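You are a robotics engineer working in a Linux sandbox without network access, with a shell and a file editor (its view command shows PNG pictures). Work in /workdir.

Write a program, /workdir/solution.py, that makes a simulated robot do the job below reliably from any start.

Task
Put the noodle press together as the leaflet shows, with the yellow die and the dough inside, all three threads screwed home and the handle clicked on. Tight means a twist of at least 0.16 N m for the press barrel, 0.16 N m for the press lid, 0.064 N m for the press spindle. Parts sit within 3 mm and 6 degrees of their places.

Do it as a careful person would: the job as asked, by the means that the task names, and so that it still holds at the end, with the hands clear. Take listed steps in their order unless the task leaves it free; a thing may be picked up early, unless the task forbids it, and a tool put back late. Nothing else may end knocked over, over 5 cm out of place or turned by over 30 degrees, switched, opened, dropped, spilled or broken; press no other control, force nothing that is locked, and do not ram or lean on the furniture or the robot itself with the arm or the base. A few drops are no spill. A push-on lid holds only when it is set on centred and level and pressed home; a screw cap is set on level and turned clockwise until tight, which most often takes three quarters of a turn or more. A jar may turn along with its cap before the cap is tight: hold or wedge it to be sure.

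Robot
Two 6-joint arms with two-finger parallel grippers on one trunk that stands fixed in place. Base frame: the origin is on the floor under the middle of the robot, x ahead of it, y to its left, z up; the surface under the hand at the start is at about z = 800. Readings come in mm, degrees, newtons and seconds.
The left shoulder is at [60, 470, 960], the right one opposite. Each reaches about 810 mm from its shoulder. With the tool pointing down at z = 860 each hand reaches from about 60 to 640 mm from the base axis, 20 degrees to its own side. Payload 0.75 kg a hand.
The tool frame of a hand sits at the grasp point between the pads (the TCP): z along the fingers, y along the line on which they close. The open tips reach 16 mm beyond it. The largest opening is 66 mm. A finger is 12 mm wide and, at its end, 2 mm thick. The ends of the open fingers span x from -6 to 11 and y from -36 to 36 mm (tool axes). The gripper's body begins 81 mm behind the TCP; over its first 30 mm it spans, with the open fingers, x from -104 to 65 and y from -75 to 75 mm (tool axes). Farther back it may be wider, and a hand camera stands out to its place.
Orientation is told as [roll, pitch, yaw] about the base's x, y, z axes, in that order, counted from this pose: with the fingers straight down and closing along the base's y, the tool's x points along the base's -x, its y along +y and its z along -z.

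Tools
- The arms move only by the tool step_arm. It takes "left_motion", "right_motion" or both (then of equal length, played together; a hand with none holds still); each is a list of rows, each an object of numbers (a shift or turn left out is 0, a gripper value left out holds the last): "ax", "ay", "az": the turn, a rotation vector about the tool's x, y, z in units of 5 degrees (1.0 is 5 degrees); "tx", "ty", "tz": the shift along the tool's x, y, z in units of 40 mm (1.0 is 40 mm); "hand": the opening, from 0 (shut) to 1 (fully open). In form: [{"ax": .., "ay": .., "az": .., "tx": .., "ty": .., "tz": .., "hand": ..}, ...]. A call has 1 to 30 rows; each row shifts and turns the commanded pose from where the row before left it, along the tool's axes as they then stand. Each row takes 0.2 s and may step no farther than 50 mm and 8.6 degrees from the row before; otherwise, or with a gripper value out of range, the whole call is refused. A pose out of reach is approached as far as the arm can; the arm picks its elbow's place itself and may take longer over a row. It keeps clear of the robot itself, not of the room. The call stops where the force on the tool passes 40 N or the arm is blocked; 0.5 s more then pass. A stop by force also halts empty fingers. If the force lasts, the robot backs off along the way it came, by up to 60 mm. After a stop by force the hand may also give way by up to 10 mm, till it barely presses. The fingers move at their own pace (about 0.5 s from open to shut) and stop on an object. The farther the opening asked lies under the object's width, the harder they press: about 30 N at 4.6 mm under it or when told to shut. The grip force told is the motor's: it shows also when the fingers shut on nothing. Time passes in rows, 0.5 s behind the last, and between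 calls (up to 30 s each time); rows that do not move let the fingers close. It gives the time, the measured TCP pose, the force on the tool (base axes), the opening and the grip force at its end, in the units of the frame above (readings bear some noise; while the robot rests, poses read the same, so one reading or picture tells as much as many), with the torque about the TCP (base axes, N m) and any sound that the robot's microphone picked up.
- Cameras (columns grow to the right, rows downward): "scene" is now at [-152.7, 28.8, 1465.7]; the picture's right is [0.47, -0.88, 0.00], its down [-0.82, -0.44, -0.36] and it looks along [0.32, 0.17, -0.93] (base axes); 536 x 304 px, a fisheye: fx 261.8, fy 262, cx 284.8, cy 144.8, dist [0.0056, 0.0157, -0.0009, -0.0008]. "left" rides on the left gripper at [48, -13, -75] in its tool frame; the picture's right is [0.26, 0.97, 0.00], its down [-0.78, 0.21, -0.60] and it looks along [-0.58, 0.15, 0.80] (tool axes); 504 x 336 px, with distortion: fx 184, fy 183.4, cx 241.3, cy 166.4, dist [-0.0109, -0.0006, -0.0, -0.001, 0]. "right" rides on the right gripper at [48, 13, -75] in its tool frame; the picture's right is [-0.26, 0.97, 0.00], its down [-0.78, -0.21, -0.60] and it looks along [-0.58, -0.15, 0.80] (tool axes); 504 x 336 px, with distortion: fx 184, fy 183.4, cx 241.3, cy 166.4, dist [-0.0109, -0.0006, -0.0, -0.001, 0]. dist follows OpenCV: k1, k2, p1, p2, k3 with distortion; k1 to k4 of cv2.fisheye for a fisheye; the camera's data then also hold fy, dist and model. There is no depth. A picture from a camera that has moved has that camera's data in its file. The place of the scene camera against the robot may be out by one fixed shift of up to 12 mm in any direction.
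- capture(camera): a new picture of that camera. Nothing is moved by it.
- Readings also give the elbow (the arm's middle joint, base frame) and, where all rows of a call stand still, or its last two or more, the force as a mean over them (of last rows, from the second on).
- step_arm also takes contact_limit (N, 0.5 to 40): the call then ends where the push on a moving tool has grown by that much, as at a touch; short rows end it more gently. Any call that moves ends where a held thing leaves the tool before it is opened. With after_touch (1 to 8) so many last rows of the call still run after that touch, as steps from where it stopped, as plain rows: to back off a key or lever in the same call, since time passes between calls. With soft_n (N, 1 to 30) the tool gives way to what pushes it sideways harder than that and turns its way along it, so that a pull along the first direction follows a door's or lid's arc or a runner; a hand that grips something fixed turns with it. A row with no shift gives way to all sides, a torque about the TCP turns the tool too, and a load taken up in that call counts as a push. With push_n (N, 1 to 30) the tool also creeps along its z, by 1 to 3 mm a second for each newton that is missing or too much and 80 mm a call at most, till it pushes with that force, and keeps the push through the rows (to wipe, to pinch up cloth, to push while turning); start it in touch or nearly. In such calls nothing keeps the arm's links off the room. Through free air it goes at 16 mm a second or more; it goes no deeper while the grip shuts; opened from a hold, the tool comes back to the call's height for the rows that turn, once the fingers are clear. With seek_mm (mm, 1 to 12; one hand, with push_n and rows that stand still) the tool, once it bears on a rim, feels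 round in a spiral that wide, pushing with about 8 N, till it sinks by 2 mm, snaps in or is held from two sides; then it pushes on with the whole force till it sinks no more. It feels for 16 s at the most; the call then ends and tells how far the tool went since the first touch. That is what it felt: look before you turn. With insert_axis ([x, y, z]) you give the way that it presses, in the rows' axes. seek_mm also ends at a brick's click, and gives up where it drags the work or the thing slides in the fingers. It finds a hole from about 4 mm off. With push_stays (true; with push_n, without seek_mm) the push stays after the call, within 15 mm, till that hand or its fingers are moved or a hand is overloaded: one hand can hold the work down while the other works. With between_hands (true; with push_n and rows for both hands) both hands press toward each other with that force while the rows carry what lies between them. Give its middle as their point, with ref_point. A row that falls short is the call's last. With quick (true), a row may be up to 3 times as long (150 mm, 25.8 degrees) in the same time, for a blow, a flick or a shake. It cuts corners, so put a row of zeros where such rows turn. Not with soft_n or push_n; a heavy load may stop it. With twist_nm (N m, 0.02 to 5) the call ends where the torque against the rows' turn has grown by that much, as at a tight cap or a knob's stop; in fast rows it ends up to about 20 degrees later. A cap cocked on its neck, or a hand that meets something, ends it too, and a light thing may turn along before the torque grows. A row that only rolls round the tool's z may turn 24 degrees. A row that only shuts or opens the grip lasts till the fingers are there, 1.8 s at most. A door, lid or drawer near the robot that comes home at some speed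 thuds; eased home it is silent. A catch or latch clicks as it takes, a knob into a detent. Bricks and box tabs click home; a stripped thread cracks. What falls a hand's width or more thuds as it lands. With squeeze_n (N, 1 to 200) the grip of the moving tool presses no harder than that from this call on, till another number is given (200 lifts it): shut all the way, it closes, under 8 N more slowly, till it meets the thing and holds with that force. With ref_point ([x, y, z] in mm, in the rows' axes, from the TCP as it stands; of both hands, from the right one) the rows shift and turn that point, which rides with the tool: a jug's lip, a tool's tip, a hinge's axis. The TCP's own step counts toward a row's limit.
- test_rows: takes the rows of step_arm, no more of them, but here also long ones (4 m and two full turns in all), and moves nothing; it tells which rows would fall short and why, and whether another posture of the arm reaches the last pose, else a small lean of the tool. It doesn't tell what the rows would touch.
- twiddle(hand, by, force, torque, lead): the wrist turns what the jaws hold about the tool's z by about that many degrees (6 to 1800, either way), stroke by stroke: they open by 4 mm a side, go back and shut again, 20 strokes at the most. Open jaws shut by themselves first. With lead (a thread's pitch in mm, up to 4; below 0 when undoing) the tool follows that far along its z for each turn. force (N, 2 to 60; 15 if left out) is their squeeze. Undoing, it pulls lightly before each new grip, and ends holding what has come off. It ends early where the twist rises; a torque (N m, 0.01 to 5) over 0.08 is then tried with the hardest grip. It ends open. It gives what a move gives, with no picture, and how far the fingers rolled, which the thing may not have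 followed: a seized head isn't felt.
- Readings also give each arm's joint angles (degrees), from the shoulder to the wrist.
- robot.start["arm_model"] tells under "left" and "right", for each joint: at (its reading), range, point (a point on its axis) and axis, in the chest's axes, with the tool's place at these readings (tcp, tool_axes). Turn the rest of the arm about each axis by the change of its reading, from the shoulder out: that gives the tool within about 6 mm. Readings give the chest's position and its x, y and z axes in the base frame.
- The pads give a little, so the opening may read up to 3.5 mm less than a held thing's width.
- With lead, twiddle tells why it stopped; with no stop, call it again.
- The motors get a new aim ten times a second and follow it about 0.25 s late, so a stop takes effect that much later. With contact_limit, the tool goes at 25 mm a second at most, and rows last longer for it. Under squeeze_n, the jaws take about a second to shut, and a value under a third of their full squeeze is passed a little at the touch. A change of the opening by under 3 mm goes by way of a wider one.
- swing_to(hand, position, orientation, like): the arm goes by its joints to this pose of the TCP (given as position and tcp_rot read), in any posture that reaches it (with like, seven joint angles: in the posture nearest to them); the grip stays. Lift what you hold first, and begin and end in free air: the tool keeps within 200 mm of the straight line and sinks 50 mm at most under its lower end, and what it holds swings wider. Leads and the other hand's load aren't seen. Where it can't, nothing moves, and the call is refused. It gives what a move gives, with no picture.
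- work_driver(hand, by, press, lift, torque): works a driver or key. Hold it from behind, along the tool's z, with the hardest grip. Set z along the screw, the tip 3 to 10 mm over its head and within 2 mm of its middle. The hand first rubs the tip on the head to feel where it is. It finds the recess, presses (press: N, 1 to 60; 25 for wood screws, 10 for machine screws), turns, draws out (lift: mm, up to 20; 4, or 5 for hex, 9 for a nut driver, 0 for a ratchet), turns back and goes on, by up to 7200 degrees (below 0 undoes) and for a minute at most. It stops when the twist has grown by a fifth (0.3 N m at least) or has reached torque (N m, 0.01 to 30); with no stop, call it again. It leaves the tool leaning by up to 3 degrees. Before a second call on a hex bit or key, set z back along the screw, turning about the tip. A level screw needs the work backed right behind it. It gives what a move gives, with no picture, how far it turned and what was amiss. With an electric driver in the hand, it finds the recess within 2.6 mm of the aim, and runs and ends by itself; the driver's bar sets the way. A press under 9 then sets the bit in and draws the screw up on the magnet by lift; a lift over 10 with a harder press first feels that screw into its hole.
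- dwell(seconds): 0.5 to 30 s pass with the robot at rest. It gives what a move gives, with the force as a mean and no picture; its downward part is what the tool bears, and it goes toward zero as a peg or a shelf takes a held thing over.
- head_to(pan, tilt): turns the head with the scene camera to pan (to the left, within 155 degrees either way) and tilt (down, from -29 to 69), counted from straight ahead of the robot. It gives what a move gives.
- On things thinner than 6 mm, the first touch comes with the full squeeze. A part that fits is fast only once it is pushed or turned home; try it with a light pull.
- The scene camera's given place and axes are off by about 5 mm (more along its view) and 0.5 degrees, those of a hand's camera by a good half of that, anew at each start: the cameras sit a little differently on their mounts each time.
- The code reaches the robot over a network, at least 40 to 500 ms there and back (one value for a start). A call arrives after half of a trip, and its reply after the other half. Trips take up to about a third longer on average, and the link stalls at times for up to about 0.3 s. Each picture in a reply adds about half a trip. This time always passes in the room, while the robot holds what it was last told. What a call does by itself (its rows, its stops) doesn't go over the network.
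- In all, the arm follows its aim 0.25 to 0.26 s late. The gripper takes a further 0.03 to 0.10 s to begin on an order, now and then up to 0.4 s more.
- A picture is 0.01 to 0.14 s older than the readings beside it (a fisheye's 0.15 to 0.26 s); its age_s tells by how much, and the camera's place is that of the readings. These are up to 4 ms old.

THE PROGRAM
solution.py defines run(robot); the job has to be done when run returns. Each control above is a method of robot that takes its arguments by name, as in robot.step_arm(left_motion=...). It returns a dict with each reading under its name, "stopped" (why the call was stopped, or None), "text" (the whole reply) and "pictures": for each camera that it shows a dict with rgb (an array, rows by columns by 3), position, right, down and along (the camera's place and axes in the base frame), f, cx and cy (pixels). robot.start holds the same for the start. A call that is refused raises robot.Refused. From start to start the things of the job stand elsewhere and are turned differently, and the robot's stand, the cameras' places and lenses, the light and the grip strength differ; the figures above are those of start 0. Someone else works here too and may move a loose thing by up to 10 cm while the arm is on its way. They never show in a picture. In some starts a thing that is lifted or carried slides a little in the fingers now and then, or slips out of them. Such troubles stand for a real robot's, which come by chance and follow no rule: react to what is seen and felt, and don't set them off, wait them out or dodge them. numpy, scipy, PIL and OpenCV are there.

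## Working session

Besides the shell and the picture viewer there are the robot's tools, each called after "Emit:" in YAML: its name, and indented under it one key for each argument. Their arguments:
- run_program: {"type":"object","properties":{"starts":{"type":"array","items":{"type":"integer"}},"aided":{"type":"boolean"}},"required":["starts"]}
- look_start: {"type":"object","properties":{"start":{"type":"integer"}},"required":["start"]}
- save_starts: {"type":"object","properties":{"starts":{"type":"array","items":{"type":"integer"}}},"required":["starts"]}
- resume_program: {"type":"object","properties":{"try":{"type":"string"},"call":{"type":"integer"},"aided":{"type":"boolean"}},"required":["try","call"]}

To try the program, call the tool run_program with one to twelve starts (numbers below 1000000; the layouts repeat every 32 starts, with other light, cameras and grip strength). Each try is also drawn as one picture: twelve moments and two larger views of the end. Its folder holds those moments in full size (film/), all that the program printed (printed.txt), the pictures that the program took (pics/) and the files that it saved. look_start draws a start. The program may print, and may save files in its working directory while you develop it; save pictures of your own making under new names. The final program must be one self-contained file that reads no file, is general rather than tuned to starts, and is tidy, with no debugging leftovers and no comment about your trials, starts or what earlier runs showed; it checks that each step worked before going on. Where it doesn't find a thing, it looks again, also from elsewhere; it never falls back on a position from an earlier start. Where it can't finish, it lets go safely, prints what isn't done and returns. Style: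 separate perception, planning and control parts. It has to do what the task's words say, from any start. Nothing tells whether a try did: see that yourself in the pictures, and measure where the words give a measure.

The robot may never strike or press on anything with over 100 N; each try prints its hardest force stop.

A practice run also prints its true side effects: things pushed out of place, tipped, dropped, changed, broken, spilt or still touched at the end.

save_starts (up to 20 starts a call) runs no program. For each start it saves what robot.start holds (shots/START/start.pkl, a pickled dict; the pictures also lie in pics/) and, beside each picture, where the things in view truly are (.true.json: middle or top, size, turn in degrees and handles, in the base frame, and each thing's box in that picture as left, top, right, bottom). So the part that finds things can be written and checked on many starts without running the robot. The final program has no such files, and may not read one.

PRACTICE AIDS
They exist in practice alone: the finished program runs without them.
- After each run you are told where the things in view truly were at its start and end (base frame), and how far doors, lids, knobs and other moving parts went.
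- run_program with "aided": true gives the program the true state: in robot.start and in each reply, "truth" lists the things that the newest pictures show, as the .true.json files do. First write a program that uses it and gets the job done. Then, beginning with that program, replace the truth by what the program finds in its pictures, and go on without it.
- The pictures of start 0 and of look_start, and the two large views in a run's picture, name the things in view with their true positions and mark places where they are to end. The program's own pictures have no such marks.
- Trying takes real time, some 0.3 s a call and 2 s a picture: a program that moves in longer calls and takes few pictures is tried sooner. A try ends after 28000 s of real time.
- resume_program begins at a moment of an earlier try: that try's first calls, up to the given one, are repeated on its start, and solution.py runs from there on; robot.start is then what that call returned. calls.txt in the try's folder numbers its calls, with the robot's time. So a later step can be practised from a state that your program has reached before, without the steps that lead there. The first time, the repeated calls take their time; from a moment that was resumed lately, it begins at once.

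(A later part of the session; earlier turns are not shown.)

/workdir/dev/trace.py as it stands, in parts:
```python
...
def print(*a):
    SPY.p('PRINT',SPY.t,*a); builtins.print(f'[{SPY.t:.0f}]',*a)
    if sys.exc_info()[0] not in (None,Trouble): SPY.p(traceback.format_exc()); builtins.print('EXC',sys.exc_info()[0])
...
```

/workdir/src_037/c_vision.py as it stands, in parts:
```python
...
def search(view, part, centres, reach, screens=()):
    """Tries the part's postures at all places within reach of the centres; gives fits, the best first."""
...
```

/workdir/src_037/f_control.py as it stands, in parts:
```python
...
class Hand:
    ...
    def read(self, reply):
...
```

```bash
cd /workdir; cat src/f_control.py
```

```text
# ======================================================================================
# Control
# ======================================================================================

def told_tool(reply, side):
    turned = Rotation.from_euler("xyz", reply[side + "_tcp_rot"], degrees=True).as_matrix()
    return pose(reply[side + "_position"], turned @ DOWN[:3, :3])


def row(step):
    return dict(zip(("tx", "ty", "tz", "ax", "ay", "az"), map(float, np.r_[step[:3] / 40, step[3:] / 5])))


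STILL = {"tz": 0.0}


class Trouble(Exception):
    """Something went wrong that another attempt may mend."""


class Missing(Trouble):
    """A search of the whole counter was in vain."""


@dataclass
class Load:
    """A part in a hand."""
    part: Part
    pose: np.ndarray        # in the tool's frame
    width: float
    origin: np.ndarray      # where it was picked up
    refusals: int = 0       # how often it would not go on, or into the other hand
    caught: bool = False    # whether it has resisted being lifted

    @property
    def solids(self):
        return placed(self.part.solids, self.pose)

    @property
    def skin(self):
        return apply(self.pose, self.part.skin[::3])


class Hand:
    """Moves one arm to true poses, allowing for the calibration and for the friction of the joints."""
    FRICTION = np.array([0.12, 0.58, 0.42, 0.14, 0.24, 0.08])
    SAG = np.array([0, -0.5, 0.2, 0, 0, 0])

    def __init__(self, robot, side, arm, calibration):
        self.robot, self.side, self.arm, self.calibration = robot, side, arm, calibration
        self.reach = Reach(side, calibration)
        self.band = self.FRICTION.copy()
        self.wound = np.zeros(6)        # where each joint is in its dead band, from -1 to 1
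        self.load = None
        self.snapped = False            # whether a catch was heard to take
        self.read(robot.start)
        self.touch = self.q             # the readings at which it last felt farthest ahead

    def read(self, reply):
        self.reply = reply
        self.q = self.sharpened(np.delete(reply[self.side + "_joint angles"], 2), told_tool(reply, self.side))
        self.opening = reply[self.side + "_opening"]
        self.force = np.array(reply[self.side + "_ft_force"])
        self.torque = np.array(reply[self.side + "_ft_torque"])
        self.snapped |= "snap" in str(reply.get("heard"))
        return reply

    def sharpened(self, q, tool):
        """Joint angles near q that agree with the tool's pose, which is told more finely."""
        scale = np.array([1, 1, 1, 2, 2, 2])
        here = self.arm.forward(q)
        jacobian = np.array([offset(here, self.arm.forward(q + 0.01 * e)) * scale for e in np.eye(6)]).T / 0.01
        return q + np.linalg.solve(jacobian.T @ jacobian + 0.3 * np.eye(6), jacobian.T @ (offset(here, tool) * scale))

    @property
    def tool(self):
        return self.calibration.tool(self.side, self.q)

    @property
    def solids(self):
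        return placed(fingers(self.opening) + PALM + (self.load.solids if self.load else []), self.tool)

    def call(self, rows, **options):
        return self.read(self.robot.step_arm(**{self.side + "_motion": rows}, **options))

    def follow(self, path, rest=0, opening=None, **options):
        """Runs through a list of joint readings; False if the arm was stopped on the way."""
        begin, wound = self.q, self.wound
        previous, rows = begin, []
        aim = self.arm.forward(begin + self.SAG + self.band * wound)
        for q in path:
            change = q - previous
            wound = np.where(np.abs(change) > 0.02, np.sign(change), wound)
            goal = self.arm.forward(q + self.SAG + self.band * wound)
            step = offset(aim, goal)
            count = int(np.ceil(max(norm(step[:3]) / 49, norm(step[3:]) / 8.4, 1e-9)))
            for k in range(count):
                part = offset(aim, goal) / (count - k)
                rows.append(row(part))
                aim = nudge(aim, part)
            previous = q
        rows += [STILL] * rest
        if opening is not None:
            rows[0] = dict(rows[0], hand=float(opening / MAX_OPENING))
        for first in range(0, len(rows), 30):
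            reply = self.call(rows[first:first + 30], **options)
            if reply["stopped"] or any("out of reach" in key for key in reply):
                self.wound = np.zeros(6)
                return False
        self.note_lag(begin, path[-1], wound)
        return True

    def note_lag(self, begin, goal, wound):
        """Joints that moved are at the edge of their dead band; the others are somewhere inside it."""
        moved, swung = self.q - begin, np.abs(wound - self.wound)
        if np.abs(moved).max() < 8:
            beyond = np.clip((self.q - goal) * wound, -0.4, 0.4) + 0.03
            self.band = np.clip(self.band - 0.12 * beyond * swung, 0.3 * self.FRICTION, 2 * self.FRICTION)
        inside = np.clip(wound + (goal - self.q) / self.band, -1, 1)
        self.wound = np.where((np.abs(moved) > 0.05) & (moved * wound > 0), wound, inside)

    def line(self, goal, pace=30.0, turn_pace=6.0):
        """Joint readings along the straight way to a true pose, or None if it leaves the arm's reach."""
        start = self.tool
        step = offset(start, goal)
        count = int(np.ceil(max(norm(step[:3]) / pace, norm(step[3:]) / turn_pace, 1e-9)))
        path = [self.calibration.joints(self.side, nudge(start, step * (k + 1) / count), self.q) for k in range(count)]
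        return None if any(q is None for q in path) else path

    def slide(self, goal, pace=30.0, **options):
        path = self.line(goal, pace)
        return path is not None and self.follow(path, **options)

    def feel(self, goal, ahead, force, shove=4):
        """Moves ahead to a pose unless it meets something; friction also stops the arm, so each stop is tested by a shove."""
        def left():
            return (goal - self.tool)[:3, 3] @ ahead

        for _ in range(8):
            free, self.touch = self.slide(goal, 3, contact_limit=force), self.q
            if not free and left() > 2 and self.bears(np.clip(left(), 4, shove) * unit((goal - self.tool)[:3, 3])):
                break
            if free or left() <= 2:
                return True
        return False

    def bears(self, way):
        """Whether the hand fails to follow a short way further; if so, the strain is taken off again."""
        start = self.tool
        self.slide(pose(way) @ start, 4)
        if (self.tool - start)[:3, 3] @ unit(way) > 1.2:
            return False
        shoved = self.q
        self.call([row(np.r_[-way @ start[:3, :3], 0, 0, 0])])
        self.touch = max(shoved, self.q, key=lambda q: (self.calibration.tool(self.side, q) @ PINCH)[:3, 3] @ way)
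        return True

    def approach(self, goal, slack=4.5):
        """Glides in along the tool's axis in ever shorter legs; False if it ends more than slack short of the goal."""
        def back():
            return -offset(goal, self.tool)[2]

        free = all(self.slide(goal @ shift(z=-gap), 12) for gap in (back() - 12, 25) if gap >= 25)
        for gap in (10, 3, 0):
            if free and (back() > gap + 1 or not gap):
                free = self.feel(goal @ shift(z=-gap), goal[:3, 2], 6, shove=7)
        for _ in range(3):
            if (there := (np.abs(offset(goal, self.tool)[:3]) < [4, 5, slack]).all()) or (not free and back() > 0):
                break
            self.slide(goal, 3, contact_limit=8)
        return there

    def drag(self, way):
        """Slides what the hand holds along the counter, and then lets the arm's spring relax; gives how far it went."""
        start, asked, width = self.tool[:3, 3], np.zeros(3), self.opening
        for _ in range(4):
            left = (start + way - self.tool[:3, 3]) * [1, 1, 0]
            if norm(left) < 4:
                break
            if not self.slide(pose(left) @ self.tool, 8, rest=1) or self.opening < width - 3:
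                return self.tool[:3, 3] - start
            asked += left
        went = (self.tool[:3, 3] - start) * [1, 1, 0]
        self.slide(pose(went - asked) @ self.tool, 8, rest=1)
        return went

    def withdraw(self, way):
        """Backs off along a way (in the base frame), as far as the arm reaches."""
        for share in (1, 0.75, 0.5, 0.25):
            if self.reach.joints(pose(share * way) @ self.tool) is not None:
                return self.slide(pose(share * way) @ self.tool, 15, rest=1)
        return False

    def press(self, force, rows=2, **options):
        """Pushes straight down with that force."""
        self.call([STILL] * rows, push_n=force, insert_axis=(-self.tool[2, :3]).tolist(), **options)
        self.wound = np.zeros(6)
        return self.reply

    def bear_down(self, depth):
        """Takes the strain out of the joints and leans on what the hand holds, with that much of the arm's spring."""
        q = self.calibration.joints(self.side, shift(z=-depth) @ self.tool, self.q)
        if q is not None:
            self.call([row(offset(self.arm.forward(self.q + self.SAG + self.band * self.wound), self.arm.forward(q + self.SAG)))])
            self.wound = np.clip((q - self.q) / self.band, -1, 1)

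    def roll(self, angle, pace=23.0, pitch=0.0, **options):
        """Turns the wrist, clockwise as seen from behind, and follows a thread of that pitch; gives how far it turned."""
        before, count = self.q[5], max(1, int(np.ceil(abs(angle) / pace - 1e-6)))
        if self.call([row(np.array([0, 0, pitch / 360, 0, 0, 1]) * angle / count)] * count, **options)["stopped"]:
            self.wound = np.zeros(6)
        return self.arm.mirror * (self.q[5] - before)

    def travel(self, corners, pace=40.0):
        """Moves by the joints through those postures; False if the arm was stopped or did not get there."""
        path = []
        for a, b in zip([self.q] + corners, corners):
            if np.abs(b - a).max() > 0.01:
                path += self.reach.between(a, b, pace, eased=True)
        if path and not self.follow(path, rest=1):
            return False
        if np.abs(self.q - corners[-1]).max() > 20:
            goal = self.arm.forward(corners[-1] + self.SAG)
            turned = Rotation.from_matrix(goal[:3, :3] @ DOWN[:3, :3].T).as_euler("xyz", degrees=True)
            try:
                self.read(self.robot.swing_to(hand=self.side, position=goal[:3, 3].tolist(), orientation=turned.tolist(),
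                                              like=np.insert(corners[-1], 2, 0).tolist()))
            except self.robot.Refused:
                return False
            self.wound = np.zeros(6)
        return np.abs(self.q - corners[-1]).max() <= 20

    def open_to(self, width, **options):
        return self.call([{"hand": float(np.clip(width / MAX_OPENING, 0, 1))}], **options)

    def look(self):
        picture = self.robot.capture(camera=self.side)["pictures"][self.side]
        self.q = self.sharpened(self.q, told_pose(picture) @ inv(self.calibration.mounts[self.side]))
        return View(picture, self.calibration.camera(self.side, self.q), placed(fingers(self.opening), self.tool))


class Body:
    """Brings the arms where they are wanted, one at a time, and uses their cameras to keep the scene true."""
    SIDES = {"right": -1, "left": 1}
    FIRST_VIEWS = {"left": ((290, 30), (230, 35), (200, 20), (200, 45), (200, 30)),
                   "right": ((300, 45), (240, 45), (220, 35), (220, 55), (220, 45))}

    def __init__(self, robot):
        self.robot = robot
        reply = robot.dwell(seconds=1)
        arms = {side: Arm(side, robot.start) for side in self.SIDES}
        pictures = {side: robot.capture(camera=side)["pictures"][side] for side in self.SIDES}
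        mounts = {side: inv(told_tool(reply, side)) @ told_pose(pictures[side]) for side in self.SIDES}
        self.calibration = Calibration(arms, mounts)
        for side in self.SIDES:
            self.calibration.set_mount(side, *fit_mount([(pictures[side], reply[side + "_opening"])], mounts[side]))
        self.hands = {side: Hand(robot, side, arms[side], self.calibration) for side in self.SIDES}
        self.scene = Scene(self.calibration)
        self.out = set(self.SIDES)      # the arms that are not parked
        self.head_shift = np.eye(4)
        self.sweeps = cycle([(0, 35), (-100, 25), (60, 42)])

    def go(self, hand, q):
        """Travels to a posture round the things and the other hand; False if there is no way."""
        obstacles = self.scene.obstacles() + [solid for side in self.out - {hand.side} for solid in self.hands[side].solids]
        for _ in range(3):
            corners = q is not None and hand.reach.route(hand.q, q, hand.opening, obstacles, hand.load and hand.load.skin)
            if not corners or hand.travel(corners):
                return bool(corners)
            if hand.reply["stopped"]:
                break
        raise Trouble("the arm was stopped on its way")

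    def reach(self, hand, tool):
        if not self.go(hand, hand.reach.joints(tool)):
            raise Trouble("there is no way for the arm")

    def park(self, but=None):
        for side in sorted(self.out - {but}):
            self.reach(self.hands[side], pose((270, 470 * self.SIDES[side], 1130), DOWN))
            self.out.remove(side)

    def hand(self, side):
        """The hand of that side, once the other is out of its way."""
        self.park(but=side)
        self.out.add(side)
        return self.hands[side]

    def busy_hand(self):
        """The hand that holds something, else the one that is out."""
        return self.hand(max(self.SIDES, key=lambda side: (self.hands[side].load is not None, side in self.out, side == "left")))

    def head_view(self, pan=8):
        self.park()
        self.robot.head_to(pan=pan, tilt=46)
        self.robot.dwell(seconds=0.5)
        picture = self.robot.capture(camera="scene")["pictures"]["scene"]
        return View(picture, self.head_shift @ told_pose(picture))

    def view(self, hand, target, distance, slant=33.0, earlier=(), screens=()):
        """A view of a point, from another side than the earlier views; None if the hand gets to no such place."""
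        sights = [unit(target - view.eye) for view in earlier]
        postures = hand.reach.viewpoints(target, distance, self.scene.obstacles(), list(screens), hand.q, sights, slant)
        return hand.look() if any(self.go(hand, q) for q in islice(postures, 4)) else None

    def overview(self, hand):
        """Views of the hand's half of the counter from high up, with the readings at which they were taken."""
        shots = []
        for y, lean in ((420, -10), (420, 22), (170, 22), (170, -10)):
            if self.go(hand, hand.reach.joints(pose((290, y * self.SIDES[hand.side], 1140), aimed(0, lean)))):
                shots.append((hand.look(), hand.q))
        return shots

    def sight_press(self, hand, view):
        """Finds the press in a hand's newest view and corrects the calibration by it.

        Gives its fit; if it is not found, that is the known pose with no score.
        """
        calibration = self.calibration
        fit = self.scene.find_press(view, placed(hand.load.solids, hand.tool) if hand.load else [])
        seen = inv(view.camera) @ fit.pose
        if fit.score < STAND.sure:
            return Fit(self.scene.stand)
        if not calibration.observe(hand.side, hand.q, seen, fit.information):
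            if fit.score < STAND.sure + 0.1 or fit.share < 0.3:
                return Fit(self.scene.stand)
            calibration.set_stand(fit.pose, 8, 4)
            calibration.loosen_arm(hand.side, 0.3)
            calibration.observe(hand.side, hand.q, seen, fit.information)
        view.move(calibration.camera(hand.side, hand.q))
        return Fit(calibration.weighed(view.camera @ seen, fit.information), fit.score)

    def find_stand(self):
        """Looks for the stand with the head's camera; gives the view that shows it."""
        for pan in (8, -15, 30):
            head = self.head_view(pan)
            stand = find_large(head, STAND, tiles((200, 650), (-300, 600), 150, COUNTER), 75)
            if stand.score > STAND.sure - 0.1:
                self.calibration.set_stand(stand.pose, 10, 4)
                return head
        raise Trouble("the stand is not to be seen")

    def calibrate(self, hand):
        """Views the stand from several sides; gives the views with their readings."""
        shots, sightings = [], 0
        for distance, slant in self.FIRST_VIEWS[hand.side] * 2:
            view = self.view(hand, apply(self.scene.stand, 70 * Z), distance, slant, [view for view, _ in shots])
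            if view is not None:
                shots.append((view, hand.q))
                sightings += self.sight_press(hand, view).score > 0
            if sightings == 5:
                return shots
        if sightings < 2:
            raise Trouble(f"the {hand.side} hand's camera does not find the stand")
        return shots

    def survey(self):
        """Finds the stand, calibrates the arms on it, maps the counter and finds the things on it."""
        scene, head = self.scene, self.find_stand()
        first = scene.stand[:3, 3]
        leaflet = find_large(head, LEAFLET, tiles((400, 800), (200, 700), 100, COUNTER), 50, scene.things())
        if leaflet.score > LEAFLET.sure:
            scene.places[LEAFLET] = leaflet.pose
        shots = {side: self.overview(self.hand(side)) + self.calibrate(self.hands[side]) for side in self.SIDES}
        for side in self.SIDES:
            for view, q in shots[side]:
                view.move(self.calibration.camera(side, q))
        views = [view for side in self.SIDES for view, _ in shots[side]]
        if norm(scene.stand[:3, 3] - first) < 28:
            self.head_shift = pose(scene.stand[:3, 3] - first)
            head.move(self.head_shift @ head.camera)
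            scene.places = {part: self.head_shift @ where for part, where in scene.places.items()}
        scene.ground = Ground(views, scene.things(), scene.stand)
        wide = [view for side in self.SIDES for view, _ in shots[side][:4]]
        self.look_for(PARTS, [head] + wide, [head] + views)
        scene.take_stock([HOLDER], [head], [head] + views)

    def sweep(self):
        """Slanting views from nearer by, all along the counter; each sweep takes them from other places."""
        views, (aside, slant) = [], next(self.sweeps)
        for side, ys in (("right", (-330, -110)), ("left", (110, 330, 530))):
            hand = self.hand(side)
            for y, ahead in product(ys, (80, 260)):
                target = np.array([self.scene.ground.edge + ahead, y + aside, COUNTER + 40])
                views += filter(None, [self.view(hand, target, 290, slant, views[-1:])])
        return views

    def look_for(self, parts, searched, views):
        """Finds the parts in the views, and those that they do not show in a sweep."""
        self.scene.take_stock(parts, searched, views)
        if missing := [part for part in parts if part not in self.scene.places]:
            nearer = self.sweep()
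            self.scene.take_stock(missing, nearer, views + nearer)

    def search(self, part):
        """Looks for a part all over the counter, and brings the map up to date."""
        views = [self.head_view()] + [view for side in self.SIDES for view, _ in self.overview(self.hand(side))]
        self.look_for([part], views, views)
        self.scene.ground.renew(Ground(views[1:], self.scene.things(), self.scene.stand))
        if part not in self.scene.places:
            raise Missing(f"the {part.name} is not to be seen")

    def inspect(self, hand, part):
        """Looks closely at a loose part from two sides; gives the views, or None if it is not where it was."""
        scene, views = self.scene, []
        where = scene.places[part]
        middle, screens = part.middle(where), scene.things(part)
        for distance in (230, 180):
            views += filter(None, [self.view(hand, middle, distance, earlier=views, screens=screens)])
        if not views:
            raise Trouble(f"the camera does not get near the {part.name}")
        for level, reach in ((max(part.lowest(where), COUNTER), 60), (COUNTER + BOARD / 2, 110)):
            fit = examine(part, views, np.r_[middle[:2], level], reach, screens, guesses=[where])
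            if fit.score > part.sure and scene.possible(part, fit.pose):
                scene.places[part] = settled(part, fit.pose)
                if part is PISTON and part in scene.elusive:        # its stem hardly shows against its disc
                    scene.places[part] = scene.ground.way_up(part, scene.places[part])
                if part is BARREL and self.mistaken_end(hand, views, where):
                    scene.places[part] = part.upended(scene.places[part])
                return views if norm(part.middle(fit.pose) - middle) < 35 else None
        del scene.places[part]
        scene.misses.append((part, middle))
        return None

    def mistaken_end(self, hand, views, before):
        """Whether the barrel's thread is at its other end. Lying, it is looked at till that is plain; standing, it is as before."""
        barrel, screens = self.scene.places[BARREL], self.scene.things(BARREL)
        if tilt(barrel) < 60:
            return tilt(before) > 120
        vote, above = sum(thread_on_top(view, barrel, screens) for view in views), []
        for distance in (170, 200, 150):
            if abs(vote) < 0.9 and (view := self.view(hand, BARREL.middle(barrel), distance, 10, above, screens)):
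                above.append(view)
                vote += thread_on_top(view, barrel, screens)
        return vote < 0
```

```bash
cd /workdir; cat > dev/holes.py <<'EOF'
import re,sys,glob
part=sys.argv[1]
for path in sorted(glob.glob('runs/03[1-9]_start*/log.txt')):
    lines=open(path).read().split('\n')
    inside=False; out=[]; calls=[]
    for i,l in enumerate(lines):
        if l.startswith('> set_on '+part): inside=True; out.append('|'); continue
        if inside and (l.startswith('> release') or l.startswith('PRINT') or l.startswith('> put_down')): inside=False; out.append(l[:9]); 
        if not inside: continue
        m=re.match(r'  #\d+ [\d.]+ step (\{.*?\}) \[(.*?)\] \[.*?\] F \[(.*?)\]',l)
        if m: calls.append((m.group(1),float(m.group(2).split(',')[2]),float(m.group(3).split(',')[2])))
        m=re.match(r'.*lower ([\d.]+) .*touch\[\S+ \S+ (\S+)\]',l)
        if m:
            tz=''
            for k in lines[i+1:i+8]:
                mm=re.search(r'refit_held.* z(-?\d+)',k)
                if mm: tz=mm.group(1); break
            rel=''
            for k in lines[i+1:i+9]:
                mm=re.search(r'sight rel\[(.*?)\]',k)
                if mm: rel=mm.group(1); break
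            out.append(f"[{float(m.group(2))%100:.1f} F{calls[-2][2]:.0f}/{calls[-1][2]:.0f} v{rel.split()[-1] if rel else ''} T{tz}]")
    print(path.split('/')[1].replace('_start','/'),' '.join(out))
EOF
python3 dev/holes.py spindle | cut -c1-330; grep -n "class Step" -A45 src/b_models.py; grep -n "STEPS" -A14 src/b_models.py | tail -20
```

```text
031/12 | > release
031/14 | > release
031/19 | > release
031/20 | > release
031/23 | > release
031/24 | > release
031/25 | > release
031/27 | > release
031/29 | > release
031/30 | > release
031/31 | > release
031/5 | > release
032/64 | > release
032/65 | > release
032/66 | > release
032/67 | > release
032/68 
032/70 | > release
032/72 | > release
032/73 
032/74 | > release | > release
032/75 | > release
032/77 | > release
032/79 | > release
033/100 | > release
033/102 | > release
033/105 | > release
033/111 | > release
033/112 
033/113 | > release
033/114 | > release
033/117 | > release
033/118 | > release
033/122 | > release
033/125 | > release
033/128 | > release
034/129 | > release
034/131 | > release
034/132 | > release
034/133 | > release
034/135 | > release
034/136 | > release
034/137 | > release
034/138 |
034/139 | > release
034/140 | > release
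034/142 | > release
034/144 | > release
035/145 
035/146 
035/147 
035/148 
035/150 
035/152 
036/153 
036/154 
036/155 
036/156 | > release
036/157 | > release
036/158 | PRINT 100
036/159 | > release
036/160 
036/161 | > release
036/162 | > release
036/163 | > release
036/168 | > release
037/164 | > release
037/165 | > release
037/166 | > release
037/167 | > release
037/169 | > release
037/170 | > release
037/171 | > release
037/172 | > release
037/173 | > release
037/174 | > release
037/175 | > release
037/190 | > release
142:class Step:
143-    """A step of the leaflet. Levels are those of the part's foot over the counter."""
144-    part: Part
145-    rim: float              # where it may first touch the press
146-    rest: float             # where it rests once it is set on
147-    home: float             # where it ends
148-    leeway: float           # by how much it may be higher than rest and still count as set on
149-    thread: Thread = None
150-
151-    @property
152-    def inside(self):
153-        """Whether the part goes into the barrel."""
154-        return self.rim - self.rest > 20
155-
156-    @property
157-    def hover(self):
158-        """The level at which it is lined up; a part that goes inside is hard to tell from the barrel's mouth near it."""
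159-        return self.rim + (36 if self.inside else 20)
160-
161-    @property
162-    def shallow(self):
163-        """Whether it goes on too little for the camera to tell."""
164-        return self.rim - self.rest < 4
165-
166-    def has_gone_on(self, where, attempt):
167-        """Whether a part in the hand may be let go at that pose on the press; the fingers may keep it from going all the way."""
168-        wedged = attempt > 1 and not self.inside and norm(where[:2, 3]) < 1.3 and where[2, 3] < self.rim - 0.7
169-        return wedged or where[2, 3] < self.rest + self.leeway
170-
171-    def holds(self, fit):
172-        """Whether a fit in the stand's frame shows the part set on: centred, upright and low enough."""
173-        least, lean = (0.4, 4.2) if self.thread else (0.25, 8)
174-        return (fit.score > least and norm(self.part.middle(fit.pose)[:2]) < 4 and tilt(fit.pose) < lean
175-                and self.home - 5 < fit.pose[2, 3] < self.rest + min(self.leeway, 5) + 1)
176-
177-
178-STEPS = (Step(DIE, 82, 76, 76, 3),
179-         Step(BARREL, 92, 79, 70, 4, Thread(3, 0.22, 0.35, BARREL.grips[0])),
180-         Step(DOUGH, 170, 92, 92, 60),
181-         Step(PISTON, 170, 142, 142, 20),
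182-         Step(LID, 170, 167, 158, 3, Thread(3, 0.18, 0.35, grips(10, 59.2, [0])[0])),
183-         Step(SPINDLE, 189, 187, 167, 4.5, Thread(5, 0.1, 0.16, SPINDLE.grips[0])),
184-         Step(HANDLE, 259, 248, 245, 5))
185-STEP_OF = {step.part: step for step in STEPS}
186-HANDHOLDS = {STAND: STAND.grips, BARREL: grips(28, 51.2, (0, 15, 30, 45, 60), frame=shift(z=70))}      # for sliding the press
187-
180-         Step(DOUGH, 170, 92, 92, 60),
181-         Step(PISTON, 170, 142, 142, 20),
182-         Step(LID, 170, 167, 158, 3, Thread(3, 0.18, 0.35, grips(10, 59.2, [0])[0])),
183-         Step(SPINDLE, 189, 187, 167, 4.5, Thread(5, 0.1, 0.16, SPINDLE.grips[0])),
184-         Step(HANDLE, 259, 248, 245, 5))
185:STEP_OF = {step.part: step for step in STEPS}
186-HANDHOLDS = {STAND: STAND.grips, BARREL: grips(28, 51.2, (0, 15, 30, 45, 60), frame=shift(z=70))}      # for sliding the press
187-
188-MAX_OPENING = 66.0
189-
190-# One finger in the tool's frame, with y counted from its inner face, and the rest of the gripper.
191-FINGER = [Hull([(8, 0.3, 17.5), (-2, 0.1, 17), (8, 2.3, 16), (-2, 2.3, 16), (17, 24, -30), (18, 4, -30),
192-                (-26, 6.5, -50), (-22, 22, -50), (17, 30, -50), (18, 6, -50)]),
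193-          Hull([(17, 4, -30), (17, 24, -30), (25, 5, -39), (25, 25, -39), (29, 6, -47), (29, 26, -47),
194-                (29, 6, -56), (29, 26, -56), (24, 8, -80), (24, 30, -80), (-25, 6.5, -50), (-22, 26, -50),
195-                (-18, 10, -80), (-18, 30, -80)])]
196-PALM = [box(-32, 30, -75, 75, -115, -78), box(-108, -32, -24, 24, -148, -90), box(30, 68, -28, 28, -115, -70),
197-        box(-30, 45, -35, 35, -215, -115)]
198-# The three edges of a finger that its camera sees against the room.
199-FINGER_EDGES = [((6.0, 0.4, 17.5), (0.1, 0.2, 17.0), 6), ((-3.4, 0.5, 12.8), (-18.7, 4.7, -30.0), 24),
```

```bash
cd /workdir; sed -n 596,603p runs/037_start164/log.txt | cut -c1-200; cat dev/l
```

```text
sight rel[  0.7   0.6 200.8] t0.3 cpu0.6
  #390 762.9 step {'left_mo': 2} [354.6, 128.3, 1071.6] [-1.6, 4.8, 57.2] F [4.6, -4.5, 0.1] T [0.07, 0.04, 0.0] o 24.7 32.9  
  #391 764.6 step {'left_mo': 5, 'contact': 4} [352.8, 129.2, 1068.0] [-2.8, 5.0, 56.9] F [1.6, -0.6, 4.0] T [0.08, 0.09, 0.0] o 24.7 33.6 stopped in row 5 (left hand): the force on the tool changed b
  #392 765.4 step {'left_mo': 1} [352.0, 128.0, 1067.9] [-3.3, 5.1, 56.6] F [-0.3, 0.1, 12.9] T [0.24, 0.25, -0.04] o 24.7 33.1  
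  #393 766.2 step {'left_mo': 1} [351.9, 127.9, 1068.0] [-3.3, 5.1, 56.6] F [-1.8, 2.7, 8.1] T [0.03, 0.0, -0.01] o 24.7 33.5  
bears True z1068.6 
lower 188.8 (to 180) miss[-0.9 -2. ] touch[ 348.4  123.8 1057.7] 
  #394 capture left 94
#!/bin/bash
# l RUN [width]: log without approach legs, routes and press positions
/workdir/dev/lg.sh $1 400 | grep -v 'contact: 6} .* o [0-9.]* [0-9.]* $\|^.\{0,5\}route [0-9]' | sed 's/ at\[.*//' | cut -c1-${2:-190}
```

```bash
cd /workdir; sed -i 's/m=re.match(r.\.\*lower (\[\\d\.\]+) \.\*touch.*$/m=re.match(r"lower ([\\d.]+) .*touch\\[ *\\S+ +\\S+ +(\\S+?) *\\]",l)/' dev/holes.py; grep -n "lower" dev/holes.py; python3 dev/holes.py spindle | sed 's/> release//' | cut -c1-300
```

```text
12:        m=re.match(r"lower ([\d.]+) .*touch\[ *\S+ +\S+ +(\S+?) *\]",l)
031/12 | [58.4 F3/1 v189.2 T189] [55.5 F8/4 v186.2 T187] 
031/14 | [57.6 F5/1 v188.2 T189] [55.3 F7/5 v185.4 T187] 
031/19 | [56.0 F3/-4 v188.7 T189] [53.7 F-2/-6 v187.7 T188] 
031/20 | [59.0 F6/2 v188.8 T189] [56.7 F4/-6 v186.4 T187] 
031/23 | [60.7 F6/5 v190.4 T189] [58.3 F7/3 v187. T187] 
031/24 | [58.3 F2/-3 v193.6 T193] [58.2 F11/6 v189.6 T189] [55.5 F6/-3 v187. T187] 
031/25 | [57.1 F6/-2 v189.6 T189] [55.2 F6/-8 v187.8 T187] 
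031/27 | [55.3 F9/6 v187.8 T189] [54.6 F10/7 v187.5 T188] [54.3 F11/5 v187.6 T188] [53.9 F12/6 v188.2 T188] [51.5 F11/8 v185.6 T187] 
031/29 | [57.9 F6/2 v188.1 T189] [56.0 F1/-8 v187. T188] 
031/30 | [59.5 F7/4 v189.1 T189] [56.9 F8/3 v187.3 T187] 
031/31 | [59.2 F6/4 v189.9 T189] [56.3 F8/5 v187.5 T187] 
031/5 | [60.0 F3/-2 v188.3 T189] [57.1 F6/-4 v186.7 T187] 
032/64 | [57.9 F7/-2 v188.6 T189] [55.4 F6/-5 v185.7 T187] 
032/65 | [57.0 F10/-3 v188. T189] [54.5 F7/-6 v185.7 T187] 
032/66 | [56.6 F6/1 v189.4 T189] [54.3 F6/-2 v187.1 T187] 
032/67 | [54.9 F4/-2 v188.6 T189] [52.3 F6/-4 v185.8 T187] 
032/68 
032/70 | [61.6 F8/5 v188.5 T189] [59.1 F9/5 v185.9 T187] 
032/72 | [55.8 F6/5 v186.5 T189] [53.5 F5/5 v184.3 T187] 
032/73 
032/74 | [59.8 F8/4 v186.6 T187] [52.3 F0/1 v179. T179]  | [60.3 F7/5 v188.2 T189] [60.2 F6/6 v188.5 T189] [60.0 F6/5 v188.2 T189] [60.3 F6/5 v188.3 T189] [60.2 F8/5 v188.6 T189] [58.3 F7/7 v185.9 T187] > release
032/75 | [63.3 F5/-0 v190.2 T189] [60.8 F8/5 v187.6 T187] 
032/77 | [58.0 F11/5 v188.7 T189] [55.8 F5/-3 v186.5 T187] 
032/79 | [57.7 F4/3 v188.7 T189] [58.0 F6/3 v188.7 T188] [55.3 F10/8 v186. T187] 
033/100 | [59.7 F6/2 v188.7 T189] [56.7 F12/3 v186.4 T187] 
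033/102 | [60.3 F6/2 v189. T189] [57.3 F14/10 v187. T187] 
033/105 | [57.2 F14/6 v187.9 T189] [57.2 F3/-2 v188.1 T189] [57.2 F14/10 v187.8 T188] [57.2 F3/-1 v188.2 T189] [54.9 F4/-7 v185.8 T187] 
033/111 | [63.1 F1/1 v187.4 T189] [60.6 F8/7 v186.3 T187] 
033/112 
033/113 | [60.8 F5/3 v189. T189] [58.0 F4/3 v185.3 T187] 
033/114 | [58.4 F9/1 v187.8 T189] [56.0 F-1/-6 v185.9 T186] 
033/117 | [62.2 F10/7 v189.8 T189] [59.3 F14/8 v186.9 T187] 
033/118 | [59.4 F6/4 v188.5 T189] [57.1 F6/5 v186.5 T187] 
033/122 | [59.6 F7/5 v188.2 T189] [59.2 F6/4 v188.2 T189] [56.8 F6/4 v185.9 T187] 
033/125 | [56.8 F2/-3 v189.1 T190] [54.5 F5/-8 v186.5 T187] 
033/128 | [58.7 F13/7 v186.1 T189] [55.9 F5/-3 v183.8 T187] 
034/129 | [56.9 F4/-1 v188.4 T189] [54.7 F2/-3 v187.8 T188] 
034/131 | [55.4 F11/3 v186.9 T189] [55.2 F7/-3 v187.8 T190] [55.5 F10/5 v187.2 T189] [53.1 F-1/-3 v187.6 T190] 
034/132 | [56.8 F9/-1 v188.6 T189] [54.3 F7/-4 v186.4 T187] 
034/133 | [58.7 F8/2 v189.6 T189] [56.2 F13/4 v187. T187] 
034/135 | [57.2 F4/-2 v188.7 T189] [54.7 F3/-7 v186.9 T187] 
034/136 | [54.9 F4/-1 v188.1 T189] [54.8 F5/3 v188.1 T188] [54.4 F4/-0 v187.9 T189] [52.4 F2/1 v185.7 T187] 
034/137 | [56.9 F10/5 v188.7 T189] [54.2 F6/-3 v186.2 T187] 
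034/138 |
034/139 | [60.0 F7/3 v189.3 T189] [57.3 F10/4 v186.8 T187] 
034/140 | [58.1 F-1/2 v189.4 T189] [55.8 F4/-3 v186. T187] 
034/142 | [58.3 F11/5 v189.1 T189] [55.9 F5/2 v187. T187] 
034/144 | [56.6 F16/6 v188.8 T189] [55.5 F5/-1 v189.1 T188] [55.4 F15/11 v188.7 T189] [53.1 F3/-8 v187.2 T187] 
035/145 
035/146 
035/147 
035/148 
035/150 
035/152 
036/153 
036/154 
036/155 
036/156 | [58.8 F3/-1 v188.8 T189] [56.3 F6/4 v186.3 T187] 
036/157 | [57.0 F5/-0 v189.1 T189] [54.7 F5/-6 v186.3 T187] 
036/158 | [58.7 F8/3 v189.6 T189] [58.5 F7/6 v186.5 T187] [60.0 F9/8 v186.9 T187] [63.8 F11/7 v187.4 T187] [66.9 F10/8 v187. T188] PRINT 100
036/159 | [63.4 F6/5 v189.6 T189] [60.8 F9/4 v187.5 T187] 
036/160 
036/161 | [57.2 F3/-1 v188.6 T189] [54.8 F3/-5 v186. T187] 
036/162 | [59.2 F16/9 v188.6 T189] [56.4 F7/-7 v185.8 T187] 
036/163 | [56.8 F5/-2 v188.8 T189] [54.3 F7/-6 v186. T187] 
036/168 | [58.4 F2/1 v188.8 T189] [55.9 F6/3 v185.3 T187] 
037/164 | [57.7 F13/8 v188.6 T189] [59.6 F1/-3 v191.5 T192] [57.4 F10/5 v188.3 T188] 
037/165 | [59.6 F8/7 v188.5 T189] [57.0 F9/5 v186. T187] 
037/166 | [60.5 F11/5 v190.3 T189] [57.8 F10/4 v187.7 T187] 
037/167 | [57.4 F3/-3 v189.7 T190] [54.7 F6/0 v186.1 T187] 
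037/169 | [59.9 F10/2 v188.1 T189] [57.3 F6/-4 v185.2 T187] 
037/170 | [58.7 F6/-0 v189. T189] [56.3 F5/-2 v186.7 T187] 
037/171 | [61.6 F7/4 v187.8 T189] [59.1 F8/5 v184.9 T187] 
037/172 | [59.3 F6/5 v188.9 T189] [56.6 F7/6 v187. T187] 
037/173 | [58.0 F10/4 v188.9 T189] [55.6 F10/6 v186. T187] 
037/174 | [60.0 F8/6 v189.1 T189] [57.3 F5/3 v187.3 T187] 
037/175 | [58.4 F6/4 v188.7 T189] [56.1 F5/3 v186.9 T187] 
037/190 | [59.8 F7/5 v189.8 T189] [57.1 F9/6 v186.4 T187] 
```

```bash
cd /workdir; grep -n "PRINT\|find_on_press\|> carry_out\|> screw" runs/037_start166/log.txt | cut -c1-170 | head -90; tail -30 runs/037_start166/printed.txt | cut -c1-200
```

```text
70:> carry_out die t=106.6 cpu=110
97:PRINT 175.9 die: the arm was stopped on its way
102:> carry_out die t=179.7 cpu=125
195:find_on_press die s0.94 sh0.93 [-1.1 -1.4 77.4] t1.8 T[405 186 890] t180 y118 z82 
196:> carry_out barrel t=319.4 cpu=170
255:find_on_press barrel s0.82 sh1.00 [-0.2 -0.5 78.1] t0.2 T[407 185 929] t0 y-176 z79 cpu0.5
256:> screw barrel t=379.4 cpu=182
332:find_on_press barrel s0.84 sh0.91 [ 0.6 -0.1 70. ] t0.3 T[407 185 920] t0 y-175 z70 
333:> carry_out dough t=490.4 cpu=187
361:PRINT 535.5 dough: the arm was stopped on its way
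366:> carry_out dough t=540.1 cpu=196
412:find_on_press dough s0.45 sh0.55 [-0.   0.7 95.7] t3.4 T[407 183 923] t0 y64 z98 
413:> carry_out piston t=587.4 cpu=208
460:find_on_press piston s0.66 sh0.68 [  0.1  -0.1 148.2] t0.6 T[406 185 960] t0 y-74 z148 
464:find_on_press piston s0.81 sh0.61 [  0.1   0.  147.1] t1.0 T[406 185 960] t0 y-74 z148 
465:> carry_out lid t=638.2 cpu=222
594:find_on_press lid s0.74 sh0.94 [ -1.3  -0.1 166.2] t0.7 T[407 185 983] t0 y6 z167 
595:> screw lid t=797.7 cpu=267
712:find_on_press lid s0.81 sh1.00 [  1.9  -0.2 158.6] t0.2 T[407 185 974] t0 y17 z159 
713:> carry_out spindle t=983.8 cpu=275
783:find_on_press spindle s0.67 sh1.00 [  0.    0.1 188. ] t0.3 T[ 407  185 1033] t0 y161 z187 
784:> screw spindle t=1067.4 cpu=288
861:find_on_press spindle s0.73 sh0.88 [  0.1  -0.7 172.1] t0.1 T[ 408  185 1016] t0 y28 z170 
862:PRINT 1186.4 spindle: it binds before it is home
867:> carry_out spindle t=1191.1 cpu=293
870:find_on_press spindle s0.72 sh0.87 [  0.2   0.8 172.5] t0.7 T[ 408  185 1016] t0 y28 z170 
871:> screw spindle t=1191.1 cpu=294
911:find_on_press spindle s0.72 sh0.88 [  0.3  -0.2 171.1] t0.5 T[ 408  185 1016] t0 y26 z170 
912:PRINT 1235.0 spindle: it binds before it is home
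917:> carry_out spindle t=1239.6 cpu=298
920:find_on_press spindle s0.73 sh0.88 [ -0.1   0.1 171.5] t0.5 T[ 408  185 1016] t0 y26 z170 
921:> screw spindle t=1239.6 cpu=298
960:find_on_press spindle s0.70 sh0.90 [  0.2  -0.1 173.4] t0.6 T[ 408  185 1016] t0 y26 z170 
961:PRINT 1281.8 spindle: it binds before it is home
966:> carry_out spindle t=1286.4 cpu=302
969:find_on_press spindle s0.73 sh0.88 [  0.1   0.2 171.8] t0.6 T[ 408  185 1016] t0 y26 z170 
970:> screw spindle t=1286.4 cpu=303
1011:find_on_press spindle s0.73 sh0.88 [  0.2  -0.2 171.7] t0.2 T[ 408  185 1016] t0 y27 z170 
1012:PRINT 1324.8 spindle: it binds before it is home
1017:> carry_out spindle t=1329.4 cpu=306
1020:find_on_press spindle s0.74 sh0.86 [ -0.1   0.4 171.5] t0.3 T[ 408  185 1016] t0 y27 z170 
1021:> screw spindle t=1329.4 cpu=307
1064:find_on_press spindle s0.71 sh0.88 [  0.3   0.2 172.7] t0.4 T[ 408  185 1016] t0 y26 z170 
1065:PRINT 1368.3 spindle: it binds before it is home
1070:> carry_out spindle t=1372.9 cpu=311
1073:find_on_press spindle s0.72 sh0.89 [  0.2   0.8 172.5] t0.8 T[ 408  185 1016] t0 y26 z170 
1074:> screw spindle t=1372.9 cpu=311
1111:find_on_press spindle s0.72 sh0.87 [  0.1  -0.2 171.2] t0.4 T[ 408  185 1016] t0 y25 z170 
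1112:PRINT 1408.7 spindle: it binds before it is home
1117:> carry_out spindle t=1413.4 cpu=315
1120:find_on_press spindle s0.73 sh0.87 [  0.1   0.5 170.7] t0.6 T[ 408  185 1016] t0 y25 z170 
1121:> screw spindle t=1413.4 cpu=316
1161:find_on_press spindle s0.74 sh0.87 [  0.5  -0.8 171.6] t0.8 T[ 408  185 1016] t0 y26 z170 
1162:PRINT 1450.6 spindle: it binds before it is home
1167:> carry_out spindle t=1455.4 cpu=319
1170:find_on_press spindle s0.71 sh0.88 [ -0.2   1.  170.8] t0.5 T[ 408  185 1016] t0 y26 z170 
1171:> screw spindle t=1455.4 cpu=320
1214:find_on_press spindle s0.74 sh0.87 [  0.3  -0.1 171.1] t0.3 T[ 408  185 1016] t0 y25 z170 
1215:PRINT 1495.8 spindle: it binds before it is home
1220:> carry_out spindle t=1500.1 cpu=323
1223:find_on_press spindle s0.71 sh0.90 [ -0.2   0.1 173.8] t1.4 T[ 408  185 1016] t0 y25 z170 
1224:> screw spindle t=1500.1 cpu=324
1269:find_on_press spindle s0.69 sh0.87 [  0.1  -0.1 170.7] t0.3 T[ 408  185 1016] t0 y25 z170 
1270:> carry_out handle t=1541.2 cpu=327
1339:find_on_press handle s0.81 sh1.00 [  0.5   0.4 247.4] t1.2 T[ 408  185 1064] t0 y-77 z248 
1342:PRINT 1652.8 The press is put together.
[176] die: the arm was stopped on its way
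[536] dough: the arm was stopped on its way
[1186] spindle: it binds before it is home
[1235] spindle: it binds before it is home
[1282] spindle: it binds before it is home
[1325] spindle: it binds before it is home
[1368] spindle: it binds before it is home
[1409] spindle: it binds before it is home
[1451] spindle: it binds before it is home
[1496] spindle: it binds before it is home
[1653] The press is put together.
```

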